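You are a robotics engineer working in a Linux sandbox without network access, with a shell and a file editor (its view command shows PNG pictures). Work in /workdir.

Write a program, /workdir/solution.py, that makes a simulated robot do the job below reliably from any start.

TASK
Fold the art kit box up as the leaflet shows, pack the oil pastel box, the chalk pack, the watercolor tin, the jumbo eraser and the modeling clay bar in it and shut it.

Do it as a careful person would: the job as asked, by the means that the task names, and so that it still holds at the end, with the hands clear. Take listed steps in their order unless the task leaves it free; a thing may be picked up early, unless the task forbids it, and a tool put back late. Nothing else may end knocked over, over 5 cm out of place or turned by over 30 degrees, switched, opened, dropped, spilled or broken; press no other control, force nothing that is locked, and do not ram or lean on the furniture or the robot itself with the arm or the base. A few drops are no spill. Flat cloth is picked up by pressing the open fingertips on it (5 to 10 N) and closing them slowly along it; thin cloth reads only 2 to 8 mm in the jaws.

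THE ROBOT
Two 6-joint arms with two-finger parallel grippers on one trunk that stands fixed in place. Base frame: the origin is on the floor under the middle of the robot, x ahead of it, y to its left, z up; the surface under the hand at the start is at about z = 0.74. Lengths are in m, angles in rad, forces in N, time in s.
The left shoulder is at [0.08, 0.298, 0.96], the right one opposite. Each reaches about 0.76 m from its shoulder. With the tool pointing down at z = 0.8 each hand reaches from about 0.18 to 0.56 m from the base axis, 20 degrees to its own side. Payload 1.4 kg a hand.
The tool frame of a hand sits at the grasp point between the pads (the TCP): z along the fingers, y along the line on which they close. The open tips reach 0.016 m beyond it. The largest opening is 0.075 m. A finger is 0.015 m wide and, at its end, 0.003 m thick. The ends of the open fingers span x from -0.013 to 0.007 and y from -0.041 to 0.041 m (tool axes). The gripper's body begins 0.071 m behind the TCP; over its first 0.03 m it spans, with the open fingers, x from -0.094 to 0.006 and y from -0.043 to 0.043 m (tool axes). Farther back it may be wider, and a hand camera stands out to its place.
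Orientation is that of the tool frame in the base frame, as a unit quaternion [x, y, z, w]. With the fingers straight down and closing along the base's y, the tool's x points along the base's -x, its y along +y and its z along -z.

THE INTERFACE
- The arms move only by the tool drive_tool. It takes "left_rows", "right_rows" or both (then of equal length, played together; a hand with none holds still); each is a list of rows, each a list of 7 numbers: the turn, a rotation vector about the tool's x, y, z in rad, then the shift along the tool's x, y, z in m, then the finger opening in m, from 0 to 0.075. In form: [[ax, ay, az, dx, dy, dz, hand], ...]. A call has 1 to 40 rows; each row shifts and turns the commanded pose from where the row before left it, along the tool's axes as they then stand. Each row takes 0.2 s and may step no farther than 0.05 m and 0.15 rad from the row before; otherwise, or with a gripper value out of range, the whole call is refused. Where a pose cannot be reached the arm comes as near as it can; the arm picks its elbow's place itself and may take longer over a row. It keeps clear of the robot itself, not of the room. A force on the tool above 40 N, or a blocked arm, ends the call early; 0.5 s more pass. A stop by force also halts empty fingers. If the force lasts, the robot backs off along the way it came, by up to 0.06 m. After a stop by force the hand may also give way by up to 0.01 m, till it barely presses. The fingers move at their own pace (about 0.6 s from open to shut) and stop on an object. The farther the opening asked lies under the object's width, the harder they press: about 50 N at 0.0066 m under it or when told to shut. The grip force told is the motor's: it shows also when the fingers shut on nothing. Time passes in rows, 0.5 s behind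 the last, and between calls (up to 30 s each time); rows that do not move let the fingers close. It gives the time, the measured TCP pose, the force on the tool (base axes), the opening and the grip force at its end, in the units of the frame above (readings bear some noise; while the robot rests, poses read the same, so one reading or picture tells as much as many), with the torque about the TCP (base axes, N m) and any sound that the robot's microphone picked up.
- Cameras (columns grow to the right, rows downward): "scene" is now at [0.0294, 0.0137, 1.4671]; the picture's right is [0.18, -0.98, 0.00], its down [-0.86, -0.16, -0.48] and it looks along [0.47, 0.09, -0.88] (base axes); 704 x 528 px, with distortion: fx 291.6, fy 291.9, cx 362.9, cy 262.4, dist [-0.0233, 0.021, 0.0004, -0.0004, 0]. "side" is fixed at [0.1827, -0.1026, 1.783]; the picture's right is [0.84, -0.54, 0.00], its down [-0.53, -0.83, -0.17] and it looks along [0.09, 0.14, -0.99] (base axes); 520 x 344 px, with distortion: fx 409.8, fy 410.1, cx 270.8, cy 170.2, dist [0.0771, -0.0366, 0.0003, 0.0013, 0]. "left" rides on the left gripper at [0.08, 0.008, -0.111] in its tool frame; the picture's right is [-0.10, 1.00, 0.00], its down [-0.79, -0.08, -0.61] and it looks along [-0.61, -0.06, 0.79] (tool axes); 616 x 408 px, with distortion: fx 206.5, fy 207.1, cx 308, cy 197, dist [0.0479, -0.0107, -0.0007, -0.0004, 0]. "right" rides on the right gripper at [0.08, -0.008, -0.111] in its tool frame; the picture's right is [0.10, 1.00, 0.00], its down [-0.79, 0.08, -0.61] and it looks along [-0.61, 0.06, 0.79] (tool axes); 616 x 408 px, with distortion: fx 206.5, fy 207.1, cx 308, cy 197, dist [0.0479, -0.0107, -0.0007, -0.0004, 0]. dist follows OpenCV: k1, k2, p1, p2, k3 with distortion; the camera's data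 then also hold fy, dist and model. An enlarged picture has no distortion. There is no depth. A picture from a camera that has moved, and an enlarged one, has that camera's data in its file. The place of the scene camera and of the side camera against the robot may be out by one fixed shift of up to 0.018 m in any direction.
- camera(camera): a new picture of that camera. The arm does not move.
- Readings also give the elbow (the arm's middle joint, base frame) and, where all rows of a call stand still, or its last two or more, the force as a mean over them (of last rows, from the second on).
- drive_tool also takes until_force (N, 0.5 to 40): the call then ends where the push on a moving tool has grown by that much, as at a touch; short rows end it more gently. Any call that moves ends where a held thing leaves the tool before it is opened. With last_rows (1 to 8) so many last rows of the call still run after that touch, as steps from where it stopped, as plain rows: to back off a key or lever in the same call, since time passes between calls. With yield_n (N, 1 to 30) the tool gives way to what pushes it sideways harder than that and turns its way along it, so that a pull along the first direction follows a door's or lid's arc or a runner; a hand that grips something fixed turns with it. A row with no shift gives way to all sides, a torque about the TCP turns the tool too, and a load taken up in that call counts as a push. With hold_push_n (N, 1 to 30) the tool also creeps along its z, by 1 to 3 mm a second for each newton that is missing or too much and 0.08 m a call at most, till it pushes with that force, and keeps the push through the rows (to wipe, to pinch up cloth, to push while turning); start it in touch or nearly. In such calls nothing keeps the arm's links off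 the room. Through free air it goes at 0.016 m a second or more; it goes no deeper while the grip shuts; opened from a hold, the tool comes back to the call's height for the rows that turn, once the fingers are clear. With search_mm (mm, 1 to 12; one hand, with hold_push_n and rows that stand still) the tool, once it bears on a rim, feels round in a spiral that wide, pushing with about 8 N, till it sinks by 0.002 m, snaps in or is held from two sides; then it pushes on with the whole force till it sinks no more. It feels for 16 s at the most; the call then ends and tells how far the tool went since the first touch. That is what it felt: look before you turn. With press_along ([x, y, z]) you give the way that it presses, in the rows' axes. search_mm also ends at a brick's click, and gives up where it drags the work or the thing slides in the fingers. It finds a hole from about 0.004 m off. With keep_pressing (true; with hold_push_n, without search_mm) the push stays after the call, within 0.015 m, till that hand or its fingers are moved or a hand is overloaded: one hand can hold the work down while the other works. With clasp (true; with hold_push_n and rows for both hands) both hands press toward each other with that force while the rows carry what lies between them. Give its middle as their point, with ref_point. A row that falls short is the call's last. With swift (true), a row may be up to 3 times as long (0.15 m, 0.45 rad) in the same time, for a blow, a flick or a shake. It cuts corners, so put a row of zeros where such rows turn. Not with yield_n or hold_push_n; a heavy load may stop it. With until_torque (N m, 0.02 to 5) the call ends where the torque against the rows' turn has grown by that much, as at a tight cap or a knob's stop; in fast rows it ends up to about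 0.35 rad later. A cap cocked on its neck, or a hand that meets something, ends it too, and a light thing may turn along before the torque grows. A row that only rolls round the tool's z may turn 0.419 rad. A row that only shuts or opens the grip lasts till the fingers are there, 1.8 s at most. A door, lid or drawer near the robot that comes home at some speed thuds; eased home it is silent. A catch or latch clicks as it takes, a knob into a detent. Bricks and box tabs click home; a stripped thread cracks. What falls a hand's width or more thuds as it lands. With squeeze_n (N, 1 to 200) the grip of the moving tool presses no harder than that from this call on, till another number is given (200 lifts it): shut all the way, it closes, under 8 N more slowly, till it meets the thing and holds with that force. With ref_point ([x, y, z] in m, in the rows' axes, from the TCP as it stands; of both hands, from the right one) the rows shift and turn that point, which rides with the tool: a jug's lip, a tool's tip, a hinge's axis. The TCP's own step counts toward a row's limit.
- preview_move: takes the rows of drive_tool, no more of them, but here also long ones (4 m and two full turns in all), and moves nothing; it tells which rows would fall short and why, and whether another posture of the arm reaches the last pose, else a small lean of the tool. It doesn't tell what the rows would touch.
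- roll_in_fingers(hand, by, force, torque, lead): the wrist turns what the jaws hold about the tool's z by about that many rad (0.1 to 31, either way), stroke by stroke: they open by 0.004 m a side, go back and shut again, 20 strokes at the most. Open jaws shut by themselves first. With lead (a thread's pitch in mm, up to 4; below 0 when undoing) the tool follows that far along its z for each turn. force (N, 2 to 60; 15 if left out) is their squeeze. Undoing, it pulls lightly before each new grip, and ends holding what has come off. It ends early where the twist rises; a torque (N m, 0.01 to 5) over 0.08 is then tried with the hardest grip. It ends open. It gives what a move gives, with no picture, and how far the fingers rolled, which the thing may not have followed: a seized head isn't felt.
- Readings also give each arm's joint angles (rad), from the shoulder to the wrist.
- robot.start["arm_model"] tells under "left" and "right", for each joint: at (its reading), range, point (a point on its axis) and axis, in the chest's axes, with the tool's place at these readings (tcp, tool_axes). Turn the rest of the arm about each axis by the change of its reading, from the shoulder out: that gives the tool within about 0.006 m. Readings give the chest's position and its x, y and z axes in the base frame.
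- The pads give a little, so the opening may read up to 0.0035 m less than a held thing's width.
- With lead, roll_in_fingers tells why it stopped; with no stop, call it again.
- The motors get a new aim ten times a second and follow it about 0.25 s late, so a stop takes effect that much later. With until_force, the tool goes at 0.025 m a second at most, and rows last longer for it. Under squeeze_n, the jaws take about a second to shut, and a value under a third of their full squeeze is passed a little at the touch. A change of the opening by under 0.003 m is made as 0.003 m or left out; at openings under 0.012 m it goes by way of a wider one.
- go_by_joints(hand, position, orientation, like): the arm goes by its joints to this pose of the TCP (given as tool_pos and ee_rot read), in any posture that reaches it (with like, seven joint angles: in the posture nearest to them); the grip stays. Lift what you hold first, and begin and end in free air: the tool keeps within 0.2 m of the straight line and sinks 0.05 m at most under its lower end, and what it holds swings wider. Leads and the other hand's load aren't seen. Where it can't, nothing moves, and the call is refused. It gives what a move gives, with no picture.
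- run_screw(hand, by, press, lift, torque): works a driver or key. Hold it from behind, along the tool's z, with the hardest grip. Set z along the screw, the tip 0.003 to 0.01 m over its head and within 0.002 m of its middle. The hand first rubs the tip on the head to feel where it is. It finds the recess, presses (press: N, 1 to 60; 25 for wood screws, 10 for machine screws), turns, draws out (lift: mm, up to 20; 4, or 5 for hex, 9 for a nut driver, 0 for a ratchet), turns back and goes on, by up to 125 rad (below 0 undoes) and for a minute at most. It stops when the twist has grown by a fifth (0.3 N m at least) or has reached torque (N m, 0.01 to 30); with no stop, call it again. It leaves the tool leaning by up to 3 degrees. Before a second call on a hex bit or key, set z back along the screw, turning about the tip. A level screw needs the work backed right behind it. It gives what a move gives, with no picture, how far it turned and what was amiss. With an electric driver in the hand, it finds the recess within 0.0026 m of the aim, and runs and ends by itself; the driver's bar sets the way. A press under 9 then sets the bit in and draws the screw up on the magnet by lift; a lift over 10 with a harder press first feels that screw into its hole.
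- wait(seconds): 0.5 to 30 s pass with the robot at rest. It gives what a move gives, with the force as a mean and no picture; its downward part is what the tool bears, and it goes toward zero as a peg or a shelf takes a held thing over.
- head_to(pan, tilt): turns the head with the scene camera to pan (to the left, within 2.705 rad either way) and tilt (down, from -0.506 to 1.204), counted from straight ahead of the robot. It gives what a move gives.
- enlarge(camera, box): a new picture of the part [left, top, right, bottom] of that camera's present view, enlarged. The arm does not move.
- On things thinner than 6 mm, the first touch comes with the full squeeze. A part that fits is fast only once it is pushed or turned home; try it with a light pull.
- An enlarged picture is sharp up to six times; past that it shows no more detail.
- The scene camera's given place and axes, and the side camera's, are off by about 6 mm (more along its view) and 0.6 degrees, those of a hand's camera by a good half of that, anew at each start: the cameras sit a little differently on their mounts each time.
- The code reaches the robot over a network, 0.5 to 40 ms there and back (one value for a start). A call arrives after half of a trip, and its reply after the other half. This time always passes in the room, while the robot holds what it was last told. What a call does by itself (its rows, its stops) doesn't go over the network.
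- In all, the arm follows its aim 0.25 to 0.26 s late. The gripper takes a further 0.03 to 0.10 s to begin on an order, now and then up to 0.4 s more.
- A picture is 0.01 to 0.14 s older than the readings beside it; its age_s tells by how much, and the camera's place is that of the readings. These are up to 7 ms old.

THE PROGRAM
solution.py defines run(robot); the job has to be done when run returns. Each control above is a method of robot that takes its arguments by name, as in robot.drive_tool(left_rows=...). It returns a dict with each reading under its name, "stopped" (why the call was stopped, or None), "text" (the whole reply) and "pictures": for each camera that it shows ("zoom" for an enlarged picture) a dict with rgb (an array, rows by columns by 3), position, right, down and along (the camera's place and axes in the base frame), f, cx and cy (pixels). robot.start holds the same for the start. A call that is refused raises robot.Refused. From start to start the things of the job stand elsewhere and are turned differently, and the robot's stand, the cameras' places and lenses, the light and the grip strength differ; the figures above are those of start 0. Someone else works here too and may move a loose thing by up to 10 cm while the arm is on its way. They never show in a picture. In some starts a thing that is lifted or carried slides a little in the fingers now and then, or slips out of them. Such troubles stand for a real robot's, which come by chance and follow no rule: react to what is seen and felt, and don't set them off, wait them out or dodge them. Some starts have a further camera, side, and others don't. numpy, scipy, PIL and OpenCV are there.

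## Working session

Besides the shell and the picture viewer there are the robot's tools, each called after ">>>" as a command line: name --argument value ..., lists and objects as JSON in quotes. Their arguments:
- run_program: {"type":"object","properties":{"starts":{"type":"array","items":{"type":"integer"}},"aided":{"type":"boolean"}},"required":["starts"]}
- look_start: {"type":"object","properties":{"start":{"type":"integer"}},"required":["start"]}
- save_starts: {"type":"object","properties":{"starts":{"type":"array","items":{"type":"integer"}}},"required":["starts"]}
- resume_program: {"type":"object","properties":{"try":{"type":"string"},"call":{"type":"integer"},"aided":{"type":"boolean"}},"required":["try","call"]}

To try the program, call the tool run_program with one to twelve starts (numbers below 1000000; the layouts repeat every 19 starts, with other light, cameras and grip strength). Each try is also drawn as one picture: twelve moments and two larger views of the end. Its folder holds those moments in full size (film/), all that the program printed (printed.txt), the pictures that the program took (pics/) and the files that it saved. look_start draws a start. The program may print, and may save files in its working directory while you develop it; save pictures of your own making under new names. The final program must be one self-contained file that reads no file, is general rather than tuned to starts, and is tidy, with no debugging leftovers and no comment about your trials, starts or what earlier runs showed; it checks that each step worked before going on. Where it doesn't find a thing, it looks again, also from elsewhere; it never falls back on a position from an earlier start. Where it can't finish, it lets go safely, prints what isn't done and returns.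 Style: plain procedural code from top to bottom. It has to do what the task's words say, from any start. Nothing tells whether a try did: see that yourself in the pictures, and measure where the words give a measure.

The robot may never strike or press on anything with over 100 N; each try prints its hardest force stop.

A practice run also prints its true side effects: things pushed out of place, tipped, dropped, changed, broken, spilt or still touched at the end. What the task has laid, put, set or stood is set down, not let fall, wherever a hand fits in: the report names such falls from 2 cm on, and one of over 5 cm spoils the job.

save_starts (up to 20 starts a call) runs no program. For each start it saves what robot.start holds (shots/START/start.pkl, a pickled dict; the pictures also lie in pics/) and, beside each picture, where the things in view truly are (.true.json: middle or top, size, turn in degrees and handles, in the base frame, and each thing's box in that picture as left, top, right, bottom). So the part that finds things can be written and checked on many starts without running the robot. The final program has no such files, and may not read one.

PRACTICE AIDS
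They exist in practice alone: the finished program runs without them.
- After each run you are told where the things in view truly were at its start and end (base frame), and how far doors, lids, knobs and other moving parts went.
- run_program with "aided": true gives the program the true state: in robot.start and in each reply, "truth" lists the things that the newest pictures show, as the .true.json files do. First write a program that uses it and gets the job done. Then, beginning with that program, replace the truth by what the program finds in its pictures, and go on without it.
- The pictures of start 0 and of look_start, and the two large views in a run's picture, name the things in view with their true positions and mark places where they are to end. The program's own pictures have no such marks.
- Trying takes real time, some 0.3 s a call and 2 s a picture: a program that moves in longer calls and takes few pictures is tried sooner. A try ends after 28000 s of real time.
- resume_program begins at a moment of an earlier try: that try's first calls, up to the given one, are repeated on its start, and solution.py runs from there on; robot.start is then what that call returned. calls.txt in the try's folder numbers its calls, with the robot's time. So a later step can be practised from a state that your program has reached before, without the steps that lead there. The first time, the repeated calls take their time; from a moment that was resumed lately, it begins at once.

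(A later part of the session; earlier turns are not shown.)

```bash
cd /workdir/src; cat c_move.py
```

```text
# ---------------------------------------------------------------- moving
# A stop on a hand's way is a dict: the tool's true pose T, the opening w, and the force f that
# the tool point `at` is to exert there. The soft joints are told so much beyond it as that takes.

class Trouble(Exception):
    """A step did not go as it should."""


S = {}      # what is known: the robot, its last readings and commands, the box, the calibration


def stop(point, R, w=0, force=(0, 0, 0), finger=0, other=(0, 0, 0)):
    """The fingertip at a point (box frame); finger: +1 or -1 for the pad of one finger, 0 for the middle.
    `other` is the force that the other finger exerts."""
    at = TIP + finger * w / 2000 * V
    T = pose(R, np.asarray(point, float) / 1000 - R @ at)
    load = np.array([np.add(force, other), np.cross(-finger * w / 1000 * R[:, 1], other)])
    return dict(T=S['box'] @ T, w=w / 1000, f=(load @ S['box'][:3, :3].T).ravel(), at=at)


def stacked(path):
    return {k: np.array([p[k] for p in path]) for k in ('T', 'w', 'f', 'at')}


def joint_error(hand, q):
    """By how much the joints truly stand beyond their readings."""
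    return S['offset'][hand] + S['sag'][hand] * weight_torques(hand, q)


def joints_told(hand, p):
    q = joints_for(hand, p['T'])
    return q - joint_error(hand, q) + push_torques(hand, q, p['at'], p['f']) * (1 / STIFFNESS + FLEX)


def read_pose(hand):
    r = S['reading']
    return pose(Rotation.from_quat(r[hand + '_ee_rot']).as_matrix(), r[hand + '_tool_pos'])


def joints_under_load(hand):
    """The joints' readings, less what they give under the push of the tool."""
    q = joints_for(hand, read_pose(hand))
    return q - FLEX * STIFFNESS * (joints_for(hand, S['told'][hand]) - q - LAG * S['slip'][hand])


def true_pose(hand):
    q = joints_under_load(hand)
    return tool_at(hand, q + joint_error(hand, q))


def in_box(points):
    return carry(np.linalg.inv(S['box']), points) * 1000


def in_room(points):
    return carry(S['box'], np.asarray(points, float) / 1000)


def fingertip(hand):
    return in_box(carry(true_pose(hand), S['aim'][hand]['at']))


def start_from_reading(hand):
    S['told'][hand] = read_pose(hand)
    S['slip'][hand] = np.zeros(6)
    w = S['aim'][hand]['w'] if hand in S['aim'] else min(S['reading'][hand + '_gripper_width'], 0.075)
    S['aim'][hand] = dict(T=true_pose(hand), w=w, f=np.zeros(6), at=TIP)


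def call(name, **arguments):
    reply = getattr(S['robot'], name)(**arguments)
    if 'left_tool_pos' in reply:
        S['reading'] = reply
    return reply


def distance(A, B):
    return np.linalg.norm(A[:3, 3] - B[:3, 3]), Rotation.from_matrix(A[:3, :3].T @ B[:3, :3]).magnitude()


def between(A, B, t):
    spin = Rotation.from_matrix(A[:3, :3].T @ B[:3, :3]).as_rotvec()
    return pose(A[:3, :3] @ Rotation.from_rotvec(t * spin).as_matrix(), A[:3, 3] + t * (B[:3, 3] - A[:3, 3]))


def blend(a, b, t):
    p = {k: a[k] + (b[k] - a[k]) * t for k in ('w', 'f', 'at')}
    p['T'] = between(a['T'], b['T'], t)
    p['T'][:3, 3] += (1 - t) * carry(a['T'], a['at']) + t * carry(b['T'], b['at']) - carry(p['T'], p['at'])
    return p


def rows_for(poses, openings, start):
    steps = np.linalg.inv(np.array([start] + poses[:-1])) @ np.array(poses)
    spins = Rotation.from_matrix(steps[:, :3, :3]).as_rotvec()
    return np.c_[spins, steps[:, :3, 3], np.clip(openings, 0, 0.075)].tolist()


def play(states, holding, options):
    """Drive through these states (hand -> told pose, aim, friction) in rows of the allowed size."""
    rows, before = [], S['told']
    for state in states:
        splits = int(max(max(np.array(distance(before[h], state[h][0])) / [0.0495, 0.149]) for h in state)) + 1
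        rows += [{h: (between(before[h], told, k / splits), aim, slip) for h, (told, aim, slip) in state.items()}
                 for k in range(1, splits + 1)]
        before = {h: state[h][0] for h in state}
    for first in range(0, len(rows), 40):
        part = rows[first:first + 40]
        arguments = {h + '_rows': rows_for([row[h][0] for row in part], [row[h][1]['w'] for row in part],
                                           S['told'][h]) for h in part[0]}
        answer = S['robot'].preview_move(**arguments)['text']
        if 'fall short' in answer:
            raise Trouble('no way for the arms: ' + answer[:200])
        stopped = call('drive_tool', **arguments, **options)['stopped']
        done = re.search(r'row (\d+)', stopped or '')
        done = min(int(done[1]), len(part)) if done else len(part)
        for h in part[0]:
            S['told'][h], S['aim'][h], S['slip'][h] = part[done - 1][h]
        if stopped:
            idle = {h: (S['told'][h], S['aim'][h], S['slip'][h]) for h in HANDS}
            for h in HANDS:
                start_from_reading(h)
            if holding or 'left the tool' not in stopped:
                raise Trouble(stopped)
            return play([idle | row for row in rows[first + done:]] or [idle], holding, options)


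def go(paths, step=30, rest=0, holding=False, **options):
    """Play the hands' paths (hand -> list of stops) together, so many mm a row at most."""
    aim, slip = ({h: S[k][h] for h in paths} for k in ('aim', 'slip'))
    states = []
    for i in range(max(len(path) for path in paths.values())):
        begin, end = dict(aim), {h: path[min(i, len(path) - 1)] for h, path in paths.items()}
        parts = max(np.ceil(max(np.array([*distance(begin[h]['T'], end[h]['T']),
                                          np.linalg.norm(begin[h]['f'] - end[h]['f'])])
                                / [step / 1000, 0.125, 3])) for h in paths)
        for t in np.arange(1, max(parts, 1) + 1) / max(parts, 1):
            states.append({})
            for h in paths:
                p = blend(begin[h], end[h], t)
                moved = joints_for(h, p['T']) - joints_for(h, aim[h]['T'])
                aim[h], slip[h] = p, np.clip(slip[h] + moved / 0.002, -1, 1)
                q = joints_told(h, p) + LAG * slip[h]
                if min(margin(q), margin(joints_for(h, p['T']))) < 0.005:
                    raise Trouble(f'the {h} hand cannot reach')
                states[-1][h] = tool_at(h, q), p, slip[h]
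    play(states + states[-1:] * rest, holding, options)


def move(hand, *path, **options):
    go({hand: path}, **options)


def raised(p, mm, w=None):
    """The same stop, higher and with no push."""
    return dict(p, T=pose(np.eye(3), mm / 1000 * Z) @ p['T'], f=np.zeros(6), w=p['w'] if w is None else w / 1000)


def parked(hand):
    """Out of the scene camera's way, with the hand's camera on the box."""
    s = 1 if hand == 'left' else -1
    R = axes([0.3, -0.22 * s, -0.8], heading(180 - 30 * s))
    return dict(T=pose(R, [0.33, 0.4 * s - 0.1, TABLE + 0.28]), w=0, f=np.zeros(6), at=TIP)


def aloft(hand, p, height):
    """The stop raised to this height at least, as near to that as the joints allow."""
    p = raised(p, 1000 * max(height - carry(p['T'], TIP)[2], 0))
    q = np.clip(joints_for(hand, p['T']), LOW + [0.1, 0.1, 0.5, 0.1, 0.1, 0.05], HIGH - [0.1, 0.1, 0.1, 0.1, 0.1, 0.05])
    return dict(p, T=tool_at(hand, q))


def flight(hand, start, goal, height, count):
    """Up to a safe height, across by the joints, and down to the goal."""
    up, over = aloft(hand, start, height), aloft(hand, goal, height)
    q = np.linspace(joints_for(hand, up['T']), joints_for(hand, over['T']), count + 1)[1:]
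    return [up] + [aloft(hand, dict(over, T=T), height) for T in tool_at(hand, q)] + [goal]


def least_gap(starts, paths):
    """Least room between the arms while they play these paths together."""
    count, c = max(len(path) for path in paths.values()), {}
    for h in HANDS:
        path = [starts[h]] + paths.get(h, [])
        p = stacked(path + path[-1:] * (count + 1 - len(path)))
        q = joints_told(h, p)
        c[h] = balls(h, np.linspace(q[:-1], q[1:], 4)[1:], np.maximum(p['w'][:-1], p['w'][1:]))
    apart = np.linalg.norm(c['left'][..., None, :] - c['right'][..., None, :, :], axis=-1)
    return (apart - RADII - RADII[:, None]).min() + 0.008


def travel(goals):
    """Take hands (hand -> stop) through free air: together if there is room, else one after the other."""
    height = in_room([0, 0, max(120, 45 + max(carry(frame, PANEL_POINTS[name])[:, 2].max()
                                              for name, frame in panel_frames(S['angles']).items()))])[2]
    orders = [[goals]]
    for h in goals:
        mine, others = {h: goals[h]}, {k: goals[k] for k in goals if k != h}
        orders += [[mine, others], [{h: parked(h)}, others, mine]]
    rated = []
    for order in orders:
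        now, legs, gap = dict(S['aim']), [], 1
        for leg in filter(None, order):
            turns = max(np.abs(joints_for(h, now[h]['T']) - joints_for(h, leg[h]['T'])).max() for h in leg)
            legs.append({h: flight(h, now[h], leg[h], height, int(turns / 0.1) + 1) for h in leg})
            gap = min(gap, least_gap(now, legs[-1]))
            now.update(leg)
        rated.append((min(gap, 0.02) - 0.001 * len(legs), legs))
    for paths in max(rated, key=lambda way: way[0])[1]:
        go(paths, step=45)


def let_go():
    """Take the push off each hand that is down, open it a little and draw it back."""
    for hand in HANDS:
        loose = raised(S['aim'][hand], 0, max(1000 * S['aim'][hand]['w'], S['reading'][hand + '_gripper_width'] * 1000 + 8))
        loose['w'] = min(loose['w'], 0.075)
        if distance(loose['T'], parked(hand)['T'])[0] > 0.03:
            for away in (raised(dict(loose, T=loose['T'] @ pose(np.eye(3), -0.045 * Z)), 10), raised(loose, 30)):
                with suppress(Trouble):
                    move(hand, loose, loose, away, step=15, squeeze_n=200)
                    break


# ---------------------------------------------------------------- choosing postures

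def leaflet_gap(points):
    """How far these points lie in front of the leaflet, which leans back from its foot, or beside it."""
    x, y, z = np.moveaxis(carry(np.linalg.inv(S['leaflet']), points), -1, 0)
    return np.maximum(0.4 * z - x, np.abs(y) - S['leaflet width'] / 2)


def room_around(c):
    """Room between an arm's balls and the stand or the leaflet."""
    return np.minimum(trunk_gap(c), (leaflet_gap(c) - RADII).min(-1) + 0.01)


def box_cloud(*states, leave=('floor',)):
    """The panels that stand off the table, in each of these sets of crease angles, for distance queries."""
    points = [carry(frame, PANEL_POINTS[name]) for angles in states
              for name, frame in panel_frames(angles).items() if name not in leave]
    points = np.concatenate(points)
    return cKDTree(in_room(np.r_[points[points[:, 2] > 8], [[0, 0, 2000]]]))


def room_along(hand, path):
    """Least joint margin and gap to the stand on a path, and the arm's balls as it is and as it is told."""
    p = stacked(path)
    q = np.array([joints_for(hand, p['T']), joints_told(hand, p)])
    c = balls(hand, q, p['w'])
    return margin(q).min(), min(room_around(c[0]).min(), trunk_gap(c[1]).min()), c


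def holds(hand, spots, force, cloud):
    """Ways to press the shut fingers on one of these spots (u, v, z, cost), the best first."""
    tilts = [-Z] + [swing(t, -Z, heading(a)) for t in (8, 16, 24, 32, 40) for a in range(0, 360, 30)]
    R = np.array([axes(z, heading(a)) for z in tilts for a in range(0, 360, 20)])
    R, spot = np.tile(R, (len(spots), 1, 1)), np.repeat(np.array(spots, float), len(R), 0)
    p = dict(T=S['box'] @ pose(R, spot[:, :3] / 1000 - R @ TIP), f=np.r_[S['box'][:3, :3] @ force, 0, 0, 0], at=TIP)
    q = np.array([joints_for(hand, p['T']), joints_told(hand, p)])
    room = margin(q).min(0)
    beyond = np.linalg.norm(np.diff(tool_at(hand, q)[..., :3, 3], axis=0)[0], axis=1)
    cost = spot[:, 3] + 10 * beyond + 5 * np.maximum(0.25 - room, 0)
    good = np.flatnonzero((room > 0.1) & (beyond < 0.1))
    good = good[np.argsort(cost[good])]
    c = balls(hand, q[:, good], 0)
    over_table = (c[0, :, :, 2] - RADII)[:, BALLS[:, 3] != 14].min(1) - S['box'][2, 3]
    off_box = (cloud.query(c[0], distance_upper_bound=0.1)[0] - RADII).min(1)
    free = (np.minimum(room_around(c[0]), trunk_gap(c[1])) > 0.02) & (over_table > 0.015) & (off_box > 0.012)
    return dict(R=R[good[free]], spot=spot[good[free], :3], cost=cost[good[free]], balls=c[:, free])


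def reachable(ways):
    """Those of the ways (cost, hand, stops by stage) that the arm can go, the best first, with the arm's balls."""
    rated = []
    for cost, hand, stops in ways:
        room, gap, c = room_along(hand, [p for stage in stops.values() for p in stage])
        if room > 0.03 and gap > 0.008:
            rated.append((cost + 10 * max(0.15 - room, 0) + 100 * max(0.02 - gap, 0), hand, stops, c))
    if not rated:
        raise Trouble('no posture found')
    return sorted(rated, key=lambda way: way[0])


def choose(ways, spots, force, cloud):
    """Of these ways the best one, with a hold of the other hand that keeps clear."""
    best, options = (np.inf,), {}
    for cost, hand, tag, c in reachable(ways)[:40]:
        if hand not in options:
            options[hand] = holds(OTHER[hand], spots, force, cloud)
        hold = options[hand]
        for first in range(0, min(len(hold['cost']), 3000), 300):
            part = slice(first, first + 300)
            if cost + hold['cost'][first] > best[0]:
                break
            gap = np.minimum(arm_gap(hold['balls'][0, part], c[0]), arm_gap(hold['balls'][1, part], c[1]))
            total = cost + hold['cost'][part] + 100 * np.maximum(0.022 - gap, 0) + 1e3 * (gap < 0.01)
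            k = total.argmin()
            if total[k] < best[0]:
                best = (total[k], hand, tag, hold['spot'][first + k], hold['R'][first + k], gap[k])
    if best[0] > 1e3:
        raise Trouble('no posture found')
    return best
```

```bash
cd /workdir/src; cat d_see.py
```

```text
# ---------------------------------------------------------------- seeing
# A view is an enlarged picture with the true pose of its camera ('eye'). The box is found in views by
# laying its edges over them. What is fitted is a row of numbers; several rows are tried at once.

CREASES = list(PANELS)[1:]


def nudge(x):
    """Poses for rows of six numbers: a turn in degrees and a shift in mm."""
    R = Rotation.from_rotvec(np.radians(x[..., :3]).reshape(-1, 3)).as_matrix()
    return pose(R.reshape(x.shape[:-1] + (3, 3)), x[..., 3:] / 1000)


def slid(T, x):
    """The pose T, slid over the table by rows of three numbers: u and v in mm and a turn in degrees."""
    return T @ pose(turn(2, np.radians(x[..., 2])), x[..., :3] * [0.001, 0.001, 0])


def grid(*ranges):
    return np.stack(np.meshgrid(*ranges, indexing='ij'), -1).reshape(-1, len(ranges))


def span(reach, step):
    return np.arange(-reach, reach + step / 2, step)


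def camera_pose(picture):
    R = Rotation.from_matrix(np.column_stack([picture[k] for k in ('right', 'down', 'along')]))
    return pose(R.as_matrix(), picture['position'])


def pixels(view, points, eye):
    """Where points of the room lie in a view, as column and row."""
    rays = carry(np.linalg.inv(eye), points)
    return rays[..., :2] / np.maximum(rays[..., 2:], 0.01) * view['f'] + [view['cx'], view['cy']]


def take_view(camera, points):
    """A picture of the part of a camera's field that holds these points of the room."""
    whole = S['lens'][camera]
    eye = true_pose(camera) @ S['mount'][camera] if camera in HANDS else S['mount'][camera]
    size, spots = whole['size'], pixels(whole, points, eye)
    low = np.clip(spots.min(0) - 8, 0, size * 0.8)
    high = np.clip(spots.max(0) + 8, low + size * 0.2, size)
    view = dict(call('enlarge', camera=camera, box=[int(n) for n in (*low, *high)])['pictures']['zoom'], camera=camera, eye=eye)
    view['light'] = np.log(view['rgb'].mean(2, dtype=np.float32) + 20)
    view['scale'] = view['f'] / np.linalg.norm(np.mean(points, 0) - eye[:3, 3]) / 1000      # pixels for a mm
    if camera in HANDS:
        view['joints'] = joints_under_load(camera)
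    return view


def in_picture(view, spots):
    """Which of these pixels are in the view and not hidden by the camera's own gripper."""
    x, y = np.moveaxis((spots - [view['cx'], view['cy']]) / view['f'], -1, 0)
    free = (np.abs(x) > np.minimum(0.2 + y, 0.65)) | (view['camera'] not in HANDS)
    return free & ((spots > 3) & (spots < np.array(view['light'].shape[::-1]) - 3)).all(-1)


def sample(image, spots):
    x, y = np.moveaxis(np.clip(spots - 0.5, 0, np.array(image.shape[::-1]) - 1), -1, 0)
    return map_coordinates(image, [y, x], order=1)


def frames_for(angles):
    """The panels' frames, stacked, for rows of crease angles."""
    frames = panel_frames(dict(zip(CREASES, np.moveaxis(angles, -1, 0))))
    return np.stack(np.broadcast_arrays(*frames.values()), -3)


def eye_over_panels(box, frames, eye):
    """The camera's place against each panel, as if that lay flat in the blank."""
    return carry(np.linalg.inv(frames), 1000 * carry(np.linalg.inv(box), eye[..., :3, 3])[..., None, :])


def rim_in_sight(box, frames, eye, chosen):
    """Which of the chosen rim points are on a cut edge or a contour, with no panel before or behind them."""
    eyes = eye_over_panels(box, frames, eye) - CARD / 2 * Z
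    inner = eyes[..., 2] > 0
    own, beyond = RIM_PANEL[chosen], RIM_BEYOND[chosen]
    seen = (beyond < 0) | (inner[..., own] != inner[..., beyond])
    points = carry(frames[..., own, :, :], RIM[chosen])
    for k in range(len(PANELS)):
        flat = (points - frames[..., k, None, :3, 3]) @ frames[..., k, :3, :3] - CARD / 2 * Z
        e = eyes[..., k, None, :]
        share = flat[..., 2] / (flat[..., 2] - e[..., 2] + 1e-9)
        seen &= (own == k) | (beyond == k) | (np.abs(share) < 0.003) | (share > 1) | (panel_at(flat + share[..., None] * (e - flat)) != k)
    return seen


def rim_pixels(view, box, frames, eye, chosen):
    """Where the chosen rim points lie in a view, on the faces toward the camera, and the way out across the edge."""
    own = RIM_PANEL[chosen]
    inner = eye_over_panels(box, frames, eye)[..., own, 2:] > CARD / 2
    face = RIM[chosen] + np.where(inner, 0.5, -0.5) * CARD * Z
    eye = (np.linalg.inv(box) @ eye)[..., None, :, :]
    spots, ahead = (pixels(view, carry(frames[..., own, :, :], p) / 1000, eye)
                    for p in (face, face + np.cross(Z, RIM_OUT[chosen])))
    return spots, unit((ahead - spots)[..., ::-1] * [-1, 1] + 1e-9) * np.where(inner, 1, -1)


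def contrast(view, spots, ways, blur):
    """How well (1 at most) the picture gets darker across these edge points, within about `blur` mm."""
    sigma = max(blur * view['scale'], 0.8)
    if blur not in view:
        view[blur] = cv2.GaussianBlur(view['light'], (0, 0), sigma * 0.7)
    step = sample(view[blur], spots - sigma * ways) - sample(view[blur], spots + sigma * ways)
    return np.clip(step / 0.25, -0.4, 1)


def support(view, box, angles, eye, blur, chosen):
    """How well a view bears out each of these boxes, sets of angles or camera poses."""
    frames = frames_for(angles)
    seen = rim_in_sight(box.reshape(-1, 4, 4).mean(0), frames, eye.reshape(-1, 4, 4).mean(0), chosen)
    ever = seen.reshape(-1, len(chosen)).any(0)
    spots, ways = rim_pixels(view, box, frames, eye, chosen[ever])
    return ((contrast(view, spots, ways, blur) - 0.3) * (seen[..., ever] & in_picture(view, spots))).sum(-1)


def best_of(rows, score):
    return rows[np.concatenate([score(part) for part in np.array_split(rows, len(rows) // 1000 + 1)]).argmax()]


def edge_misses(view, spots, ways, reach):
    """How far (pixels) beyond these points the picture's edge lies, and whether there is one within `reach` mm."""
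    reach = max(reach * view['scale'], 2)
    steps = np.linspace(-reach, reach, 33)
    drop = sum(side * sample(view['light'], spots[:, None] + (steps[:, None] - side * 0.8) * ways[:, None]
                             + aside * ways[:, None, ::-1] * [1, -1]) for side in (1, -1) for aside in (-1.5, 0, 1.5)) / 3
    best = (np.minimum(drop, 0.3 + drop / 3) * np.exp(-(steps / reach) ** 2)).argmax(1)
    weight = np.maximum(drop, 0) ** 2 * (np.abs(steps - steps[best, None]) < 1.2)
    return weight @ steps / (weight.sum(1) + 1e-9), drop[np.arange(len(best)), best] > 0.05


def settle(views, model, x, mean, spread, reaches):
    """Change x till the edges of model(x) = (box, angles, eyes) lie on those in the views."""
    for reach in reaches:
        box, angles, eyes = model(x + np.r_[[0 * x], np.diag(spread) / 100])
        frames, slopes, misses = frames_for(angles), [], []
        for view, eye in zip(views, eyes):
            seen = np.flatnonzero(rim_in_sight(box[0], frames.reshape(-1, len(PANELS), 4, 4)[0], eye[0], np.arange(len(RIM))))
            spots, ways = rim_pixels(view, box, frames, eye, seen)
            miss, found = edge_misses(view, spots[0], ways[0], reach)
            found &= in_picture(view, spots[0])
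            slopes.append(100 * ((spots[1:] - spots[0]) * ways[0]).sum(-1).T[found] / view['scale'])
            misses.append(miss[found] / view['scale'])
        slopes, misses, change = np.concatenate(slopes), np.concatenate(misses), 0 * x
        for tolerance in np.array([1, 0.5, 0.25, 0.2]) * reach:
            weighted = slopes.T / (1 + ((misses - slopes @ change) / tolerance) ** 2) / 4
            change = np.linalg.solve(weighted @ slopes + np.eye(len(x)), weighted @ misses + (mean - x) / spread)
        x = x + change * spread
    return x


def box_points(*states):
    """Points of the room that the box spans, as it stands and with these other angles."""
    return in_room(np.concatenate([carry(frames_for(angle_row(**state))[RIM_PANEL], RIM) for state in ({}, *states)]))


def angle_row(**other):
    return np.array([(S['angles'] | other)[name] for name in CREASES], float)


def table_view():
    return take_view('scene', grid([0.17, 0.75], [-0.62, 0.42], [S['box'][2, 3]]))


def search_box(views, reach, degrees):
    """Look for the box, folded as it is, within so many mm and degrees of where it was."""
    for blur, every, rows in ((9, 4, grid(span(reach, 12), span(reach, 12), span(degrees, 4))),
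                              (3, 2, grid(span(12, 3), span(12, 3), span(4, 1)))):
        S['box'] = slid(S['box'], best_of(rows, lambda x: sum(
            support(v, slid(S['box'], x), angle_row(), v['eye'], blur, np.arange(0, len(RIM), every)) for v in views)))


def search_angles(views, names):
    """Try these creases through their ranges, a few at a time, with a liking for the angles that are expected."""
    front, lid = grid(np.arange(0, 101, 5.), np.arange(0, 100, 10.)), grid(np.arange(0, 100, 6.), np.arange(0, 196, 3.))
    groups = {('front', 'top', 'inner'): np.c_[front, np.interp(front[:, 1], [60, 80], [2, 97])],
              ('back', 'lid'): (lid @ [[1, -1], [0, 1]])[np.abs(lid[:, 1] - lid[:, 0] - 47) < 54]}
    groups |= {(name,): grid(np.arange(-44, 112, 4.)) for name in CREASES if not any(name in group for group in groups)}
    for group in [group for group in groups if set(group) & set(names)]:
        now = angle_row()
        rows = np.tile(now, (len(groups[group]) + 1, 1))
        rows[1:, [CREASES.index(name) for name in group]] = groups[group]
        every = 1 + int(np.log10(len(rows)) - 1)
        best = best_of(rows, lambda rows: -np.abs(rows - now).sum(1) / 10 + every * sum(
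            support(v, S['box'], rows, v['eye'], 1 + 1.5 * every, np.arange(0, len(RIM), every)) for v in views))
        S['angles'] = S['angles'] | dict(zip(CREASES, best))


def refine_box(views, names):
    """Fit the box's place and angles closely; gives the share of its outline that the views bear out."""
    def model(x):
        return slid(S['box'], x), x[:, 3:17], [view['eye'] @ nudge(x[:, 17 + 6 * k:23 + 6 * k]) for k, view in enumerate(views)]

    mean = np.r_[0, 0, 0, angle_row(), np.zeros(6 * len(views))]
    x = settle(views, model, mean, mean, np.r_[10, 10, 3, np.where(np.isin(CREASES, names), 4, np.where(np.abs(angle_row()) < 0.5, 0.05, 1)), ([0.1] * 3 + [0.5] * 3) * len(views)], (7, 5, 3.5, 2.5))
    box, angles, eyes = model(x[None])
    S['box'], S['angles'] = box[0], S['angles'] | dict(zip(CREASES, angles[0]))
    found, frames = [], frames_for(angles[0])
    for view, eye in zip(views, eyes):
        spots, ways = rim_pixels(view, box[0], frames, eye[0], np.flatnonzero(rim_in_sight(box[0], frames, eye[0], np.arange(len(RIM)))))
        found += list(contrast(view, spots, ways, 2)[in_picture(view, spots)] > 0.3)
    return np.sum(found) / max(len(found), 100)


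def locate(views, names, reach, degrees):
    search_box(views, reach, degrees)
    search_angles(views, names)
    S['match'] = refine_box(views, names)
    return S['match'] > 0.7


def look(names=(), expected={}):
    """From the parked hands and the head, see where the box is and how far these creases are folded."""
    points = box_points(expected)
    travel({h: parked(h) for h in HANDS})
    before = S['box'], S['angles'] | expected
    views = [take_view(camera, np.r_[points - 0.02, points + 0.02]) for camera in ('scene', *HANDS)]
    S['box'], S['angles'] = before
    if not locate(views, names, 24, 8):
        S['box'], S['angles'] = before
        if not locate([table_view(), *views[1:]], CREASES, 144, 44):
            S['box'], S['angles'] = before
            raise Trouble('the box is not to be seen')


def find_leaflet(view):
    """The leaflet's foot is the straight line beyond the blank that is bright behind and dark in front."""
    def steps(rows, ys):
        foot = carry(slid(S['box'], rows)[:, None], grid([0], ys, [0.005]))
        spots = pixels(view, foot, view['eye'])
        return contrast(view, spots, np.array([0, 1]), 6) * in_picture(view, spots) * (panel_at(in_box(foot + 0.008 * U)) < 0)

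    turned = np.degrees(np.arctan2(S['box'][1, 0], S['box'][0, 0]))
    rows = grid(np.arange(130, 400, 3.), [0], span(40, 2))
    rows = np.c_[heading(rows[:, 2:] - turned)[:, :2] * rows[:, :1], rows[:, 2] - turned]
    row = best_of(rows, lambda rows: steps(rows, span(0.25, 0.01)).sum(1))
    ys = span(0.5, 0.01)
    runs = label(median_filter(steps(row[None], ys)[0], 9) > 0.3)[0]
    ys = ys[runs == np.bincount(runs, runs > 0).argmax()]
    S['leaflet'], S['leaflet width'] = slid(S['box'], row) @ pose(np.eye(3), ys.mean() * V), np.ptp(ys) + 0.02


# ---------------------------------------------------------------- calibrating

def view_stops(hand, tips, points, count):
    """Unlike postures, with the fingertips at one of these places, from which a hand's camera sees the points."""
    tilts = [-Z] + [swing(t, -Z, heading(a)) for t in (18, 36) for a in range(0, 360, 45)]
    R = np.array([axes(z, heading(a)) for z in tilts for a in range(0, 360, 30)])
    T = pose(R, tips[:, None] - R @ TIP).reshape(-1, 4, 4)
    q = joints_for(hand, T)
    c = balls(hand, q, 0)
    rays = carry(np.linalg.inv(T @ S['mount'][hand])[:, None], points)
    x, y = np.moveaxis(rays[..., :2] / np.maximum(rays[..., 2:], 0.01), -1, 0)
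    sight = ((np.abs(x) < 1.4) & (y > -0.9) & (np.abs(x) > 0.2 + y) & (y < 0.4)).mean(1)
    sight *= (margin(q) > 0.12) & (room_around(c) > 0.045) & (c[..., 2] - RADII > TABLE + 0.07).all(1)
    good = sight >= min(0.45, sight.max())
    T, q = T[good], q[good] * [3, 3, 2, 2, 2, 1]
    apart, chosen = cdist(q, q), [sight[good].argmax()]
    while len(chosen) < count:
        chosen.append(apart[chosen].min(0).argmax())
    return [dict(parked(hand), T=T[k]) for k in sorted(chosen, key=lambda k: q[k, 5])]


def fit_calibration(views):
    """Find the joints' errors, the cameras' mounts and the blank's place from these views of the flat blank."""
    def model(x):
        arms = dict(zip(HANDS, np.moveaxis(x[:, 9:45].reshape(-1, 2, 3, 6), 0, 2)))
        mounts = {h: S['mount'][h] @ nudge(arms[h][2]) for h in HANDS} | {'scene': S['mount']['scene'] @ nudge(x[:, 3:9])}
        eyes = []
        for k, view in enumerate(views):
            eye, h = mounts[view['camera']], view['camera']
            if h in HANDS:
                q = view['joints']
                eye = tool_at(h, q + np.radians(arms[h][0] + arms[h][1] * weight_torques(h, q))) @ eye
            eyes.append(eye @ nudge(x[:, 45 + 6 * k:51 + 6 * k]))
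        return slid(S['box'], x), angle_row(), eyes

    mean = np.r_[np.zeros(9), np.tile(np.r_[np.zeros(6), np.degrees(SAG), np.zeros(6)], 2), np.zeros(6 * len(views))]
    arm = [2] * 6 + [0.01, 0.05, 0.05, 0.15, 0.15, 0.1] + [0.35] * 3 + [3] * 3
    spread = np.r_[30, 30, 3, [0.6] * 3, [12] * 3, arm, arm, ([0.06] * 3 + [0.3] * 3) * len(views)]
    x, tries = mean.copy(), grid(span(10, 1.25), span(10, 1.25), span(5, 2.5), [0], [0], span(20, 20))
    for k, eye in enumerate(model(mean[None])[2]):
        if views[k]['camera'] in HANDS:
            x[45 + 6 * k:51 + 6 * k] = best_of(tries, lambda rows: support(
                views[k], S['box'], angle_row(), eye @ nudge(rows), 5, np.arange(0, len(RIM), 3)))
    x = settle(views, model, x, mean, spread, (12, 12, 8, 6, 4, 3, 2.5, 2.5))
    box, _, eyes = model(x[None])
    S['box'], S['mount']['scene'] = box[0], S['mount']['scene'] @ nudge(x[3:9])
    for h, (offset, sag, mount) in zip(HANDS, x[9:45].reshape(2, 3, 6)):
        S['offset'][h], S['sag'][h], S['mount'][h] = np.radians(offset), np.radians(sag), S['mount'][h] @ nudge(mount)
    return x, eyes


def card_colour(view):
    spots = pixels(view, in_room(PANEL_POINTS['floor']), view['eye'])
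    colour = np.percentile([sample(channel, spots[in_picture(view, spots)]) for channel in view['rgb'].transpose(2, 0, 1)], 70, axis=1)
    return colour / colour.mean()


def calibrate():
    """Find the flat blank and the leaflet, and learn from the blank how the arms and cameras truly stand."""
    travel({h: parked(h) for h in HANDS})
    call('head_to', pan=-0.15, tilt=1.12)
    S['mount']['scene'] = camera_pose(call('camera', camera='scene')['pictures']['scene'])
    for _ in range(3):
        table = table_view()
        search_box([table], 240, 60)
        find_leaflet(table)
        views = [take_view(camera, box_points()) for camera in ('scene', *HANDS)]
        S['white'] = {view['camera']: card_colour(view) for view in views}
        for hand in HANDS:
            for p in view_stops(hand, in_room(grid([-100, 0, 90], [-220, -110, 0, 110], [90, 150])), box_points()[RIM_BEYOND < 0][::8], 9):
                travel({hand: p})
                views.append(take_view(hand, box_points()))
            travel({hand: parked(hand)})
        before, table = S['box'], table_view()
        search_box([table], 144, 44)
        if np.all(np.array(distance(before, S['box'])) < [0.007, 0.04]):
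            break
    S['dev'] = fit_calibration(views)[0]
    find_leaflet(dict(table, eye=S['mount']['scene']))
    for h in HANDS:
        S['aim'][h]['T'] = true_pose(h)


def begin(robot):
    S.update(robot=robot, reading=robot.start, told={}, aim={}, slip={}, box=pose(np.eye(3), [0.42, -0.12, TABLE]),
             angles=dict.fromkeys(PANELS, 0), offset=dict.fromkeys(HANDS, np.zeros(6)), sag=dict.fromkeys(HANDS, SAG),
             floor=dict.fromkeys(HANDS, 0), supplies={}, packed=set())
    S['lens'] = {camera: dict(f=p['f'], cx=p['cx'], cy=p['cy'], size=np.array(p['rgb'].shape[1::-1]))
                 for camera, p in robot.start['pictures'].items()}
    S['mount'] = {h: np.linalg.inv(read_pose(h)) @ camera_pose(robot.start['pictures'][h]) for h in HANDS}
    for h in HANDS:
        start_from_reading(h)
```

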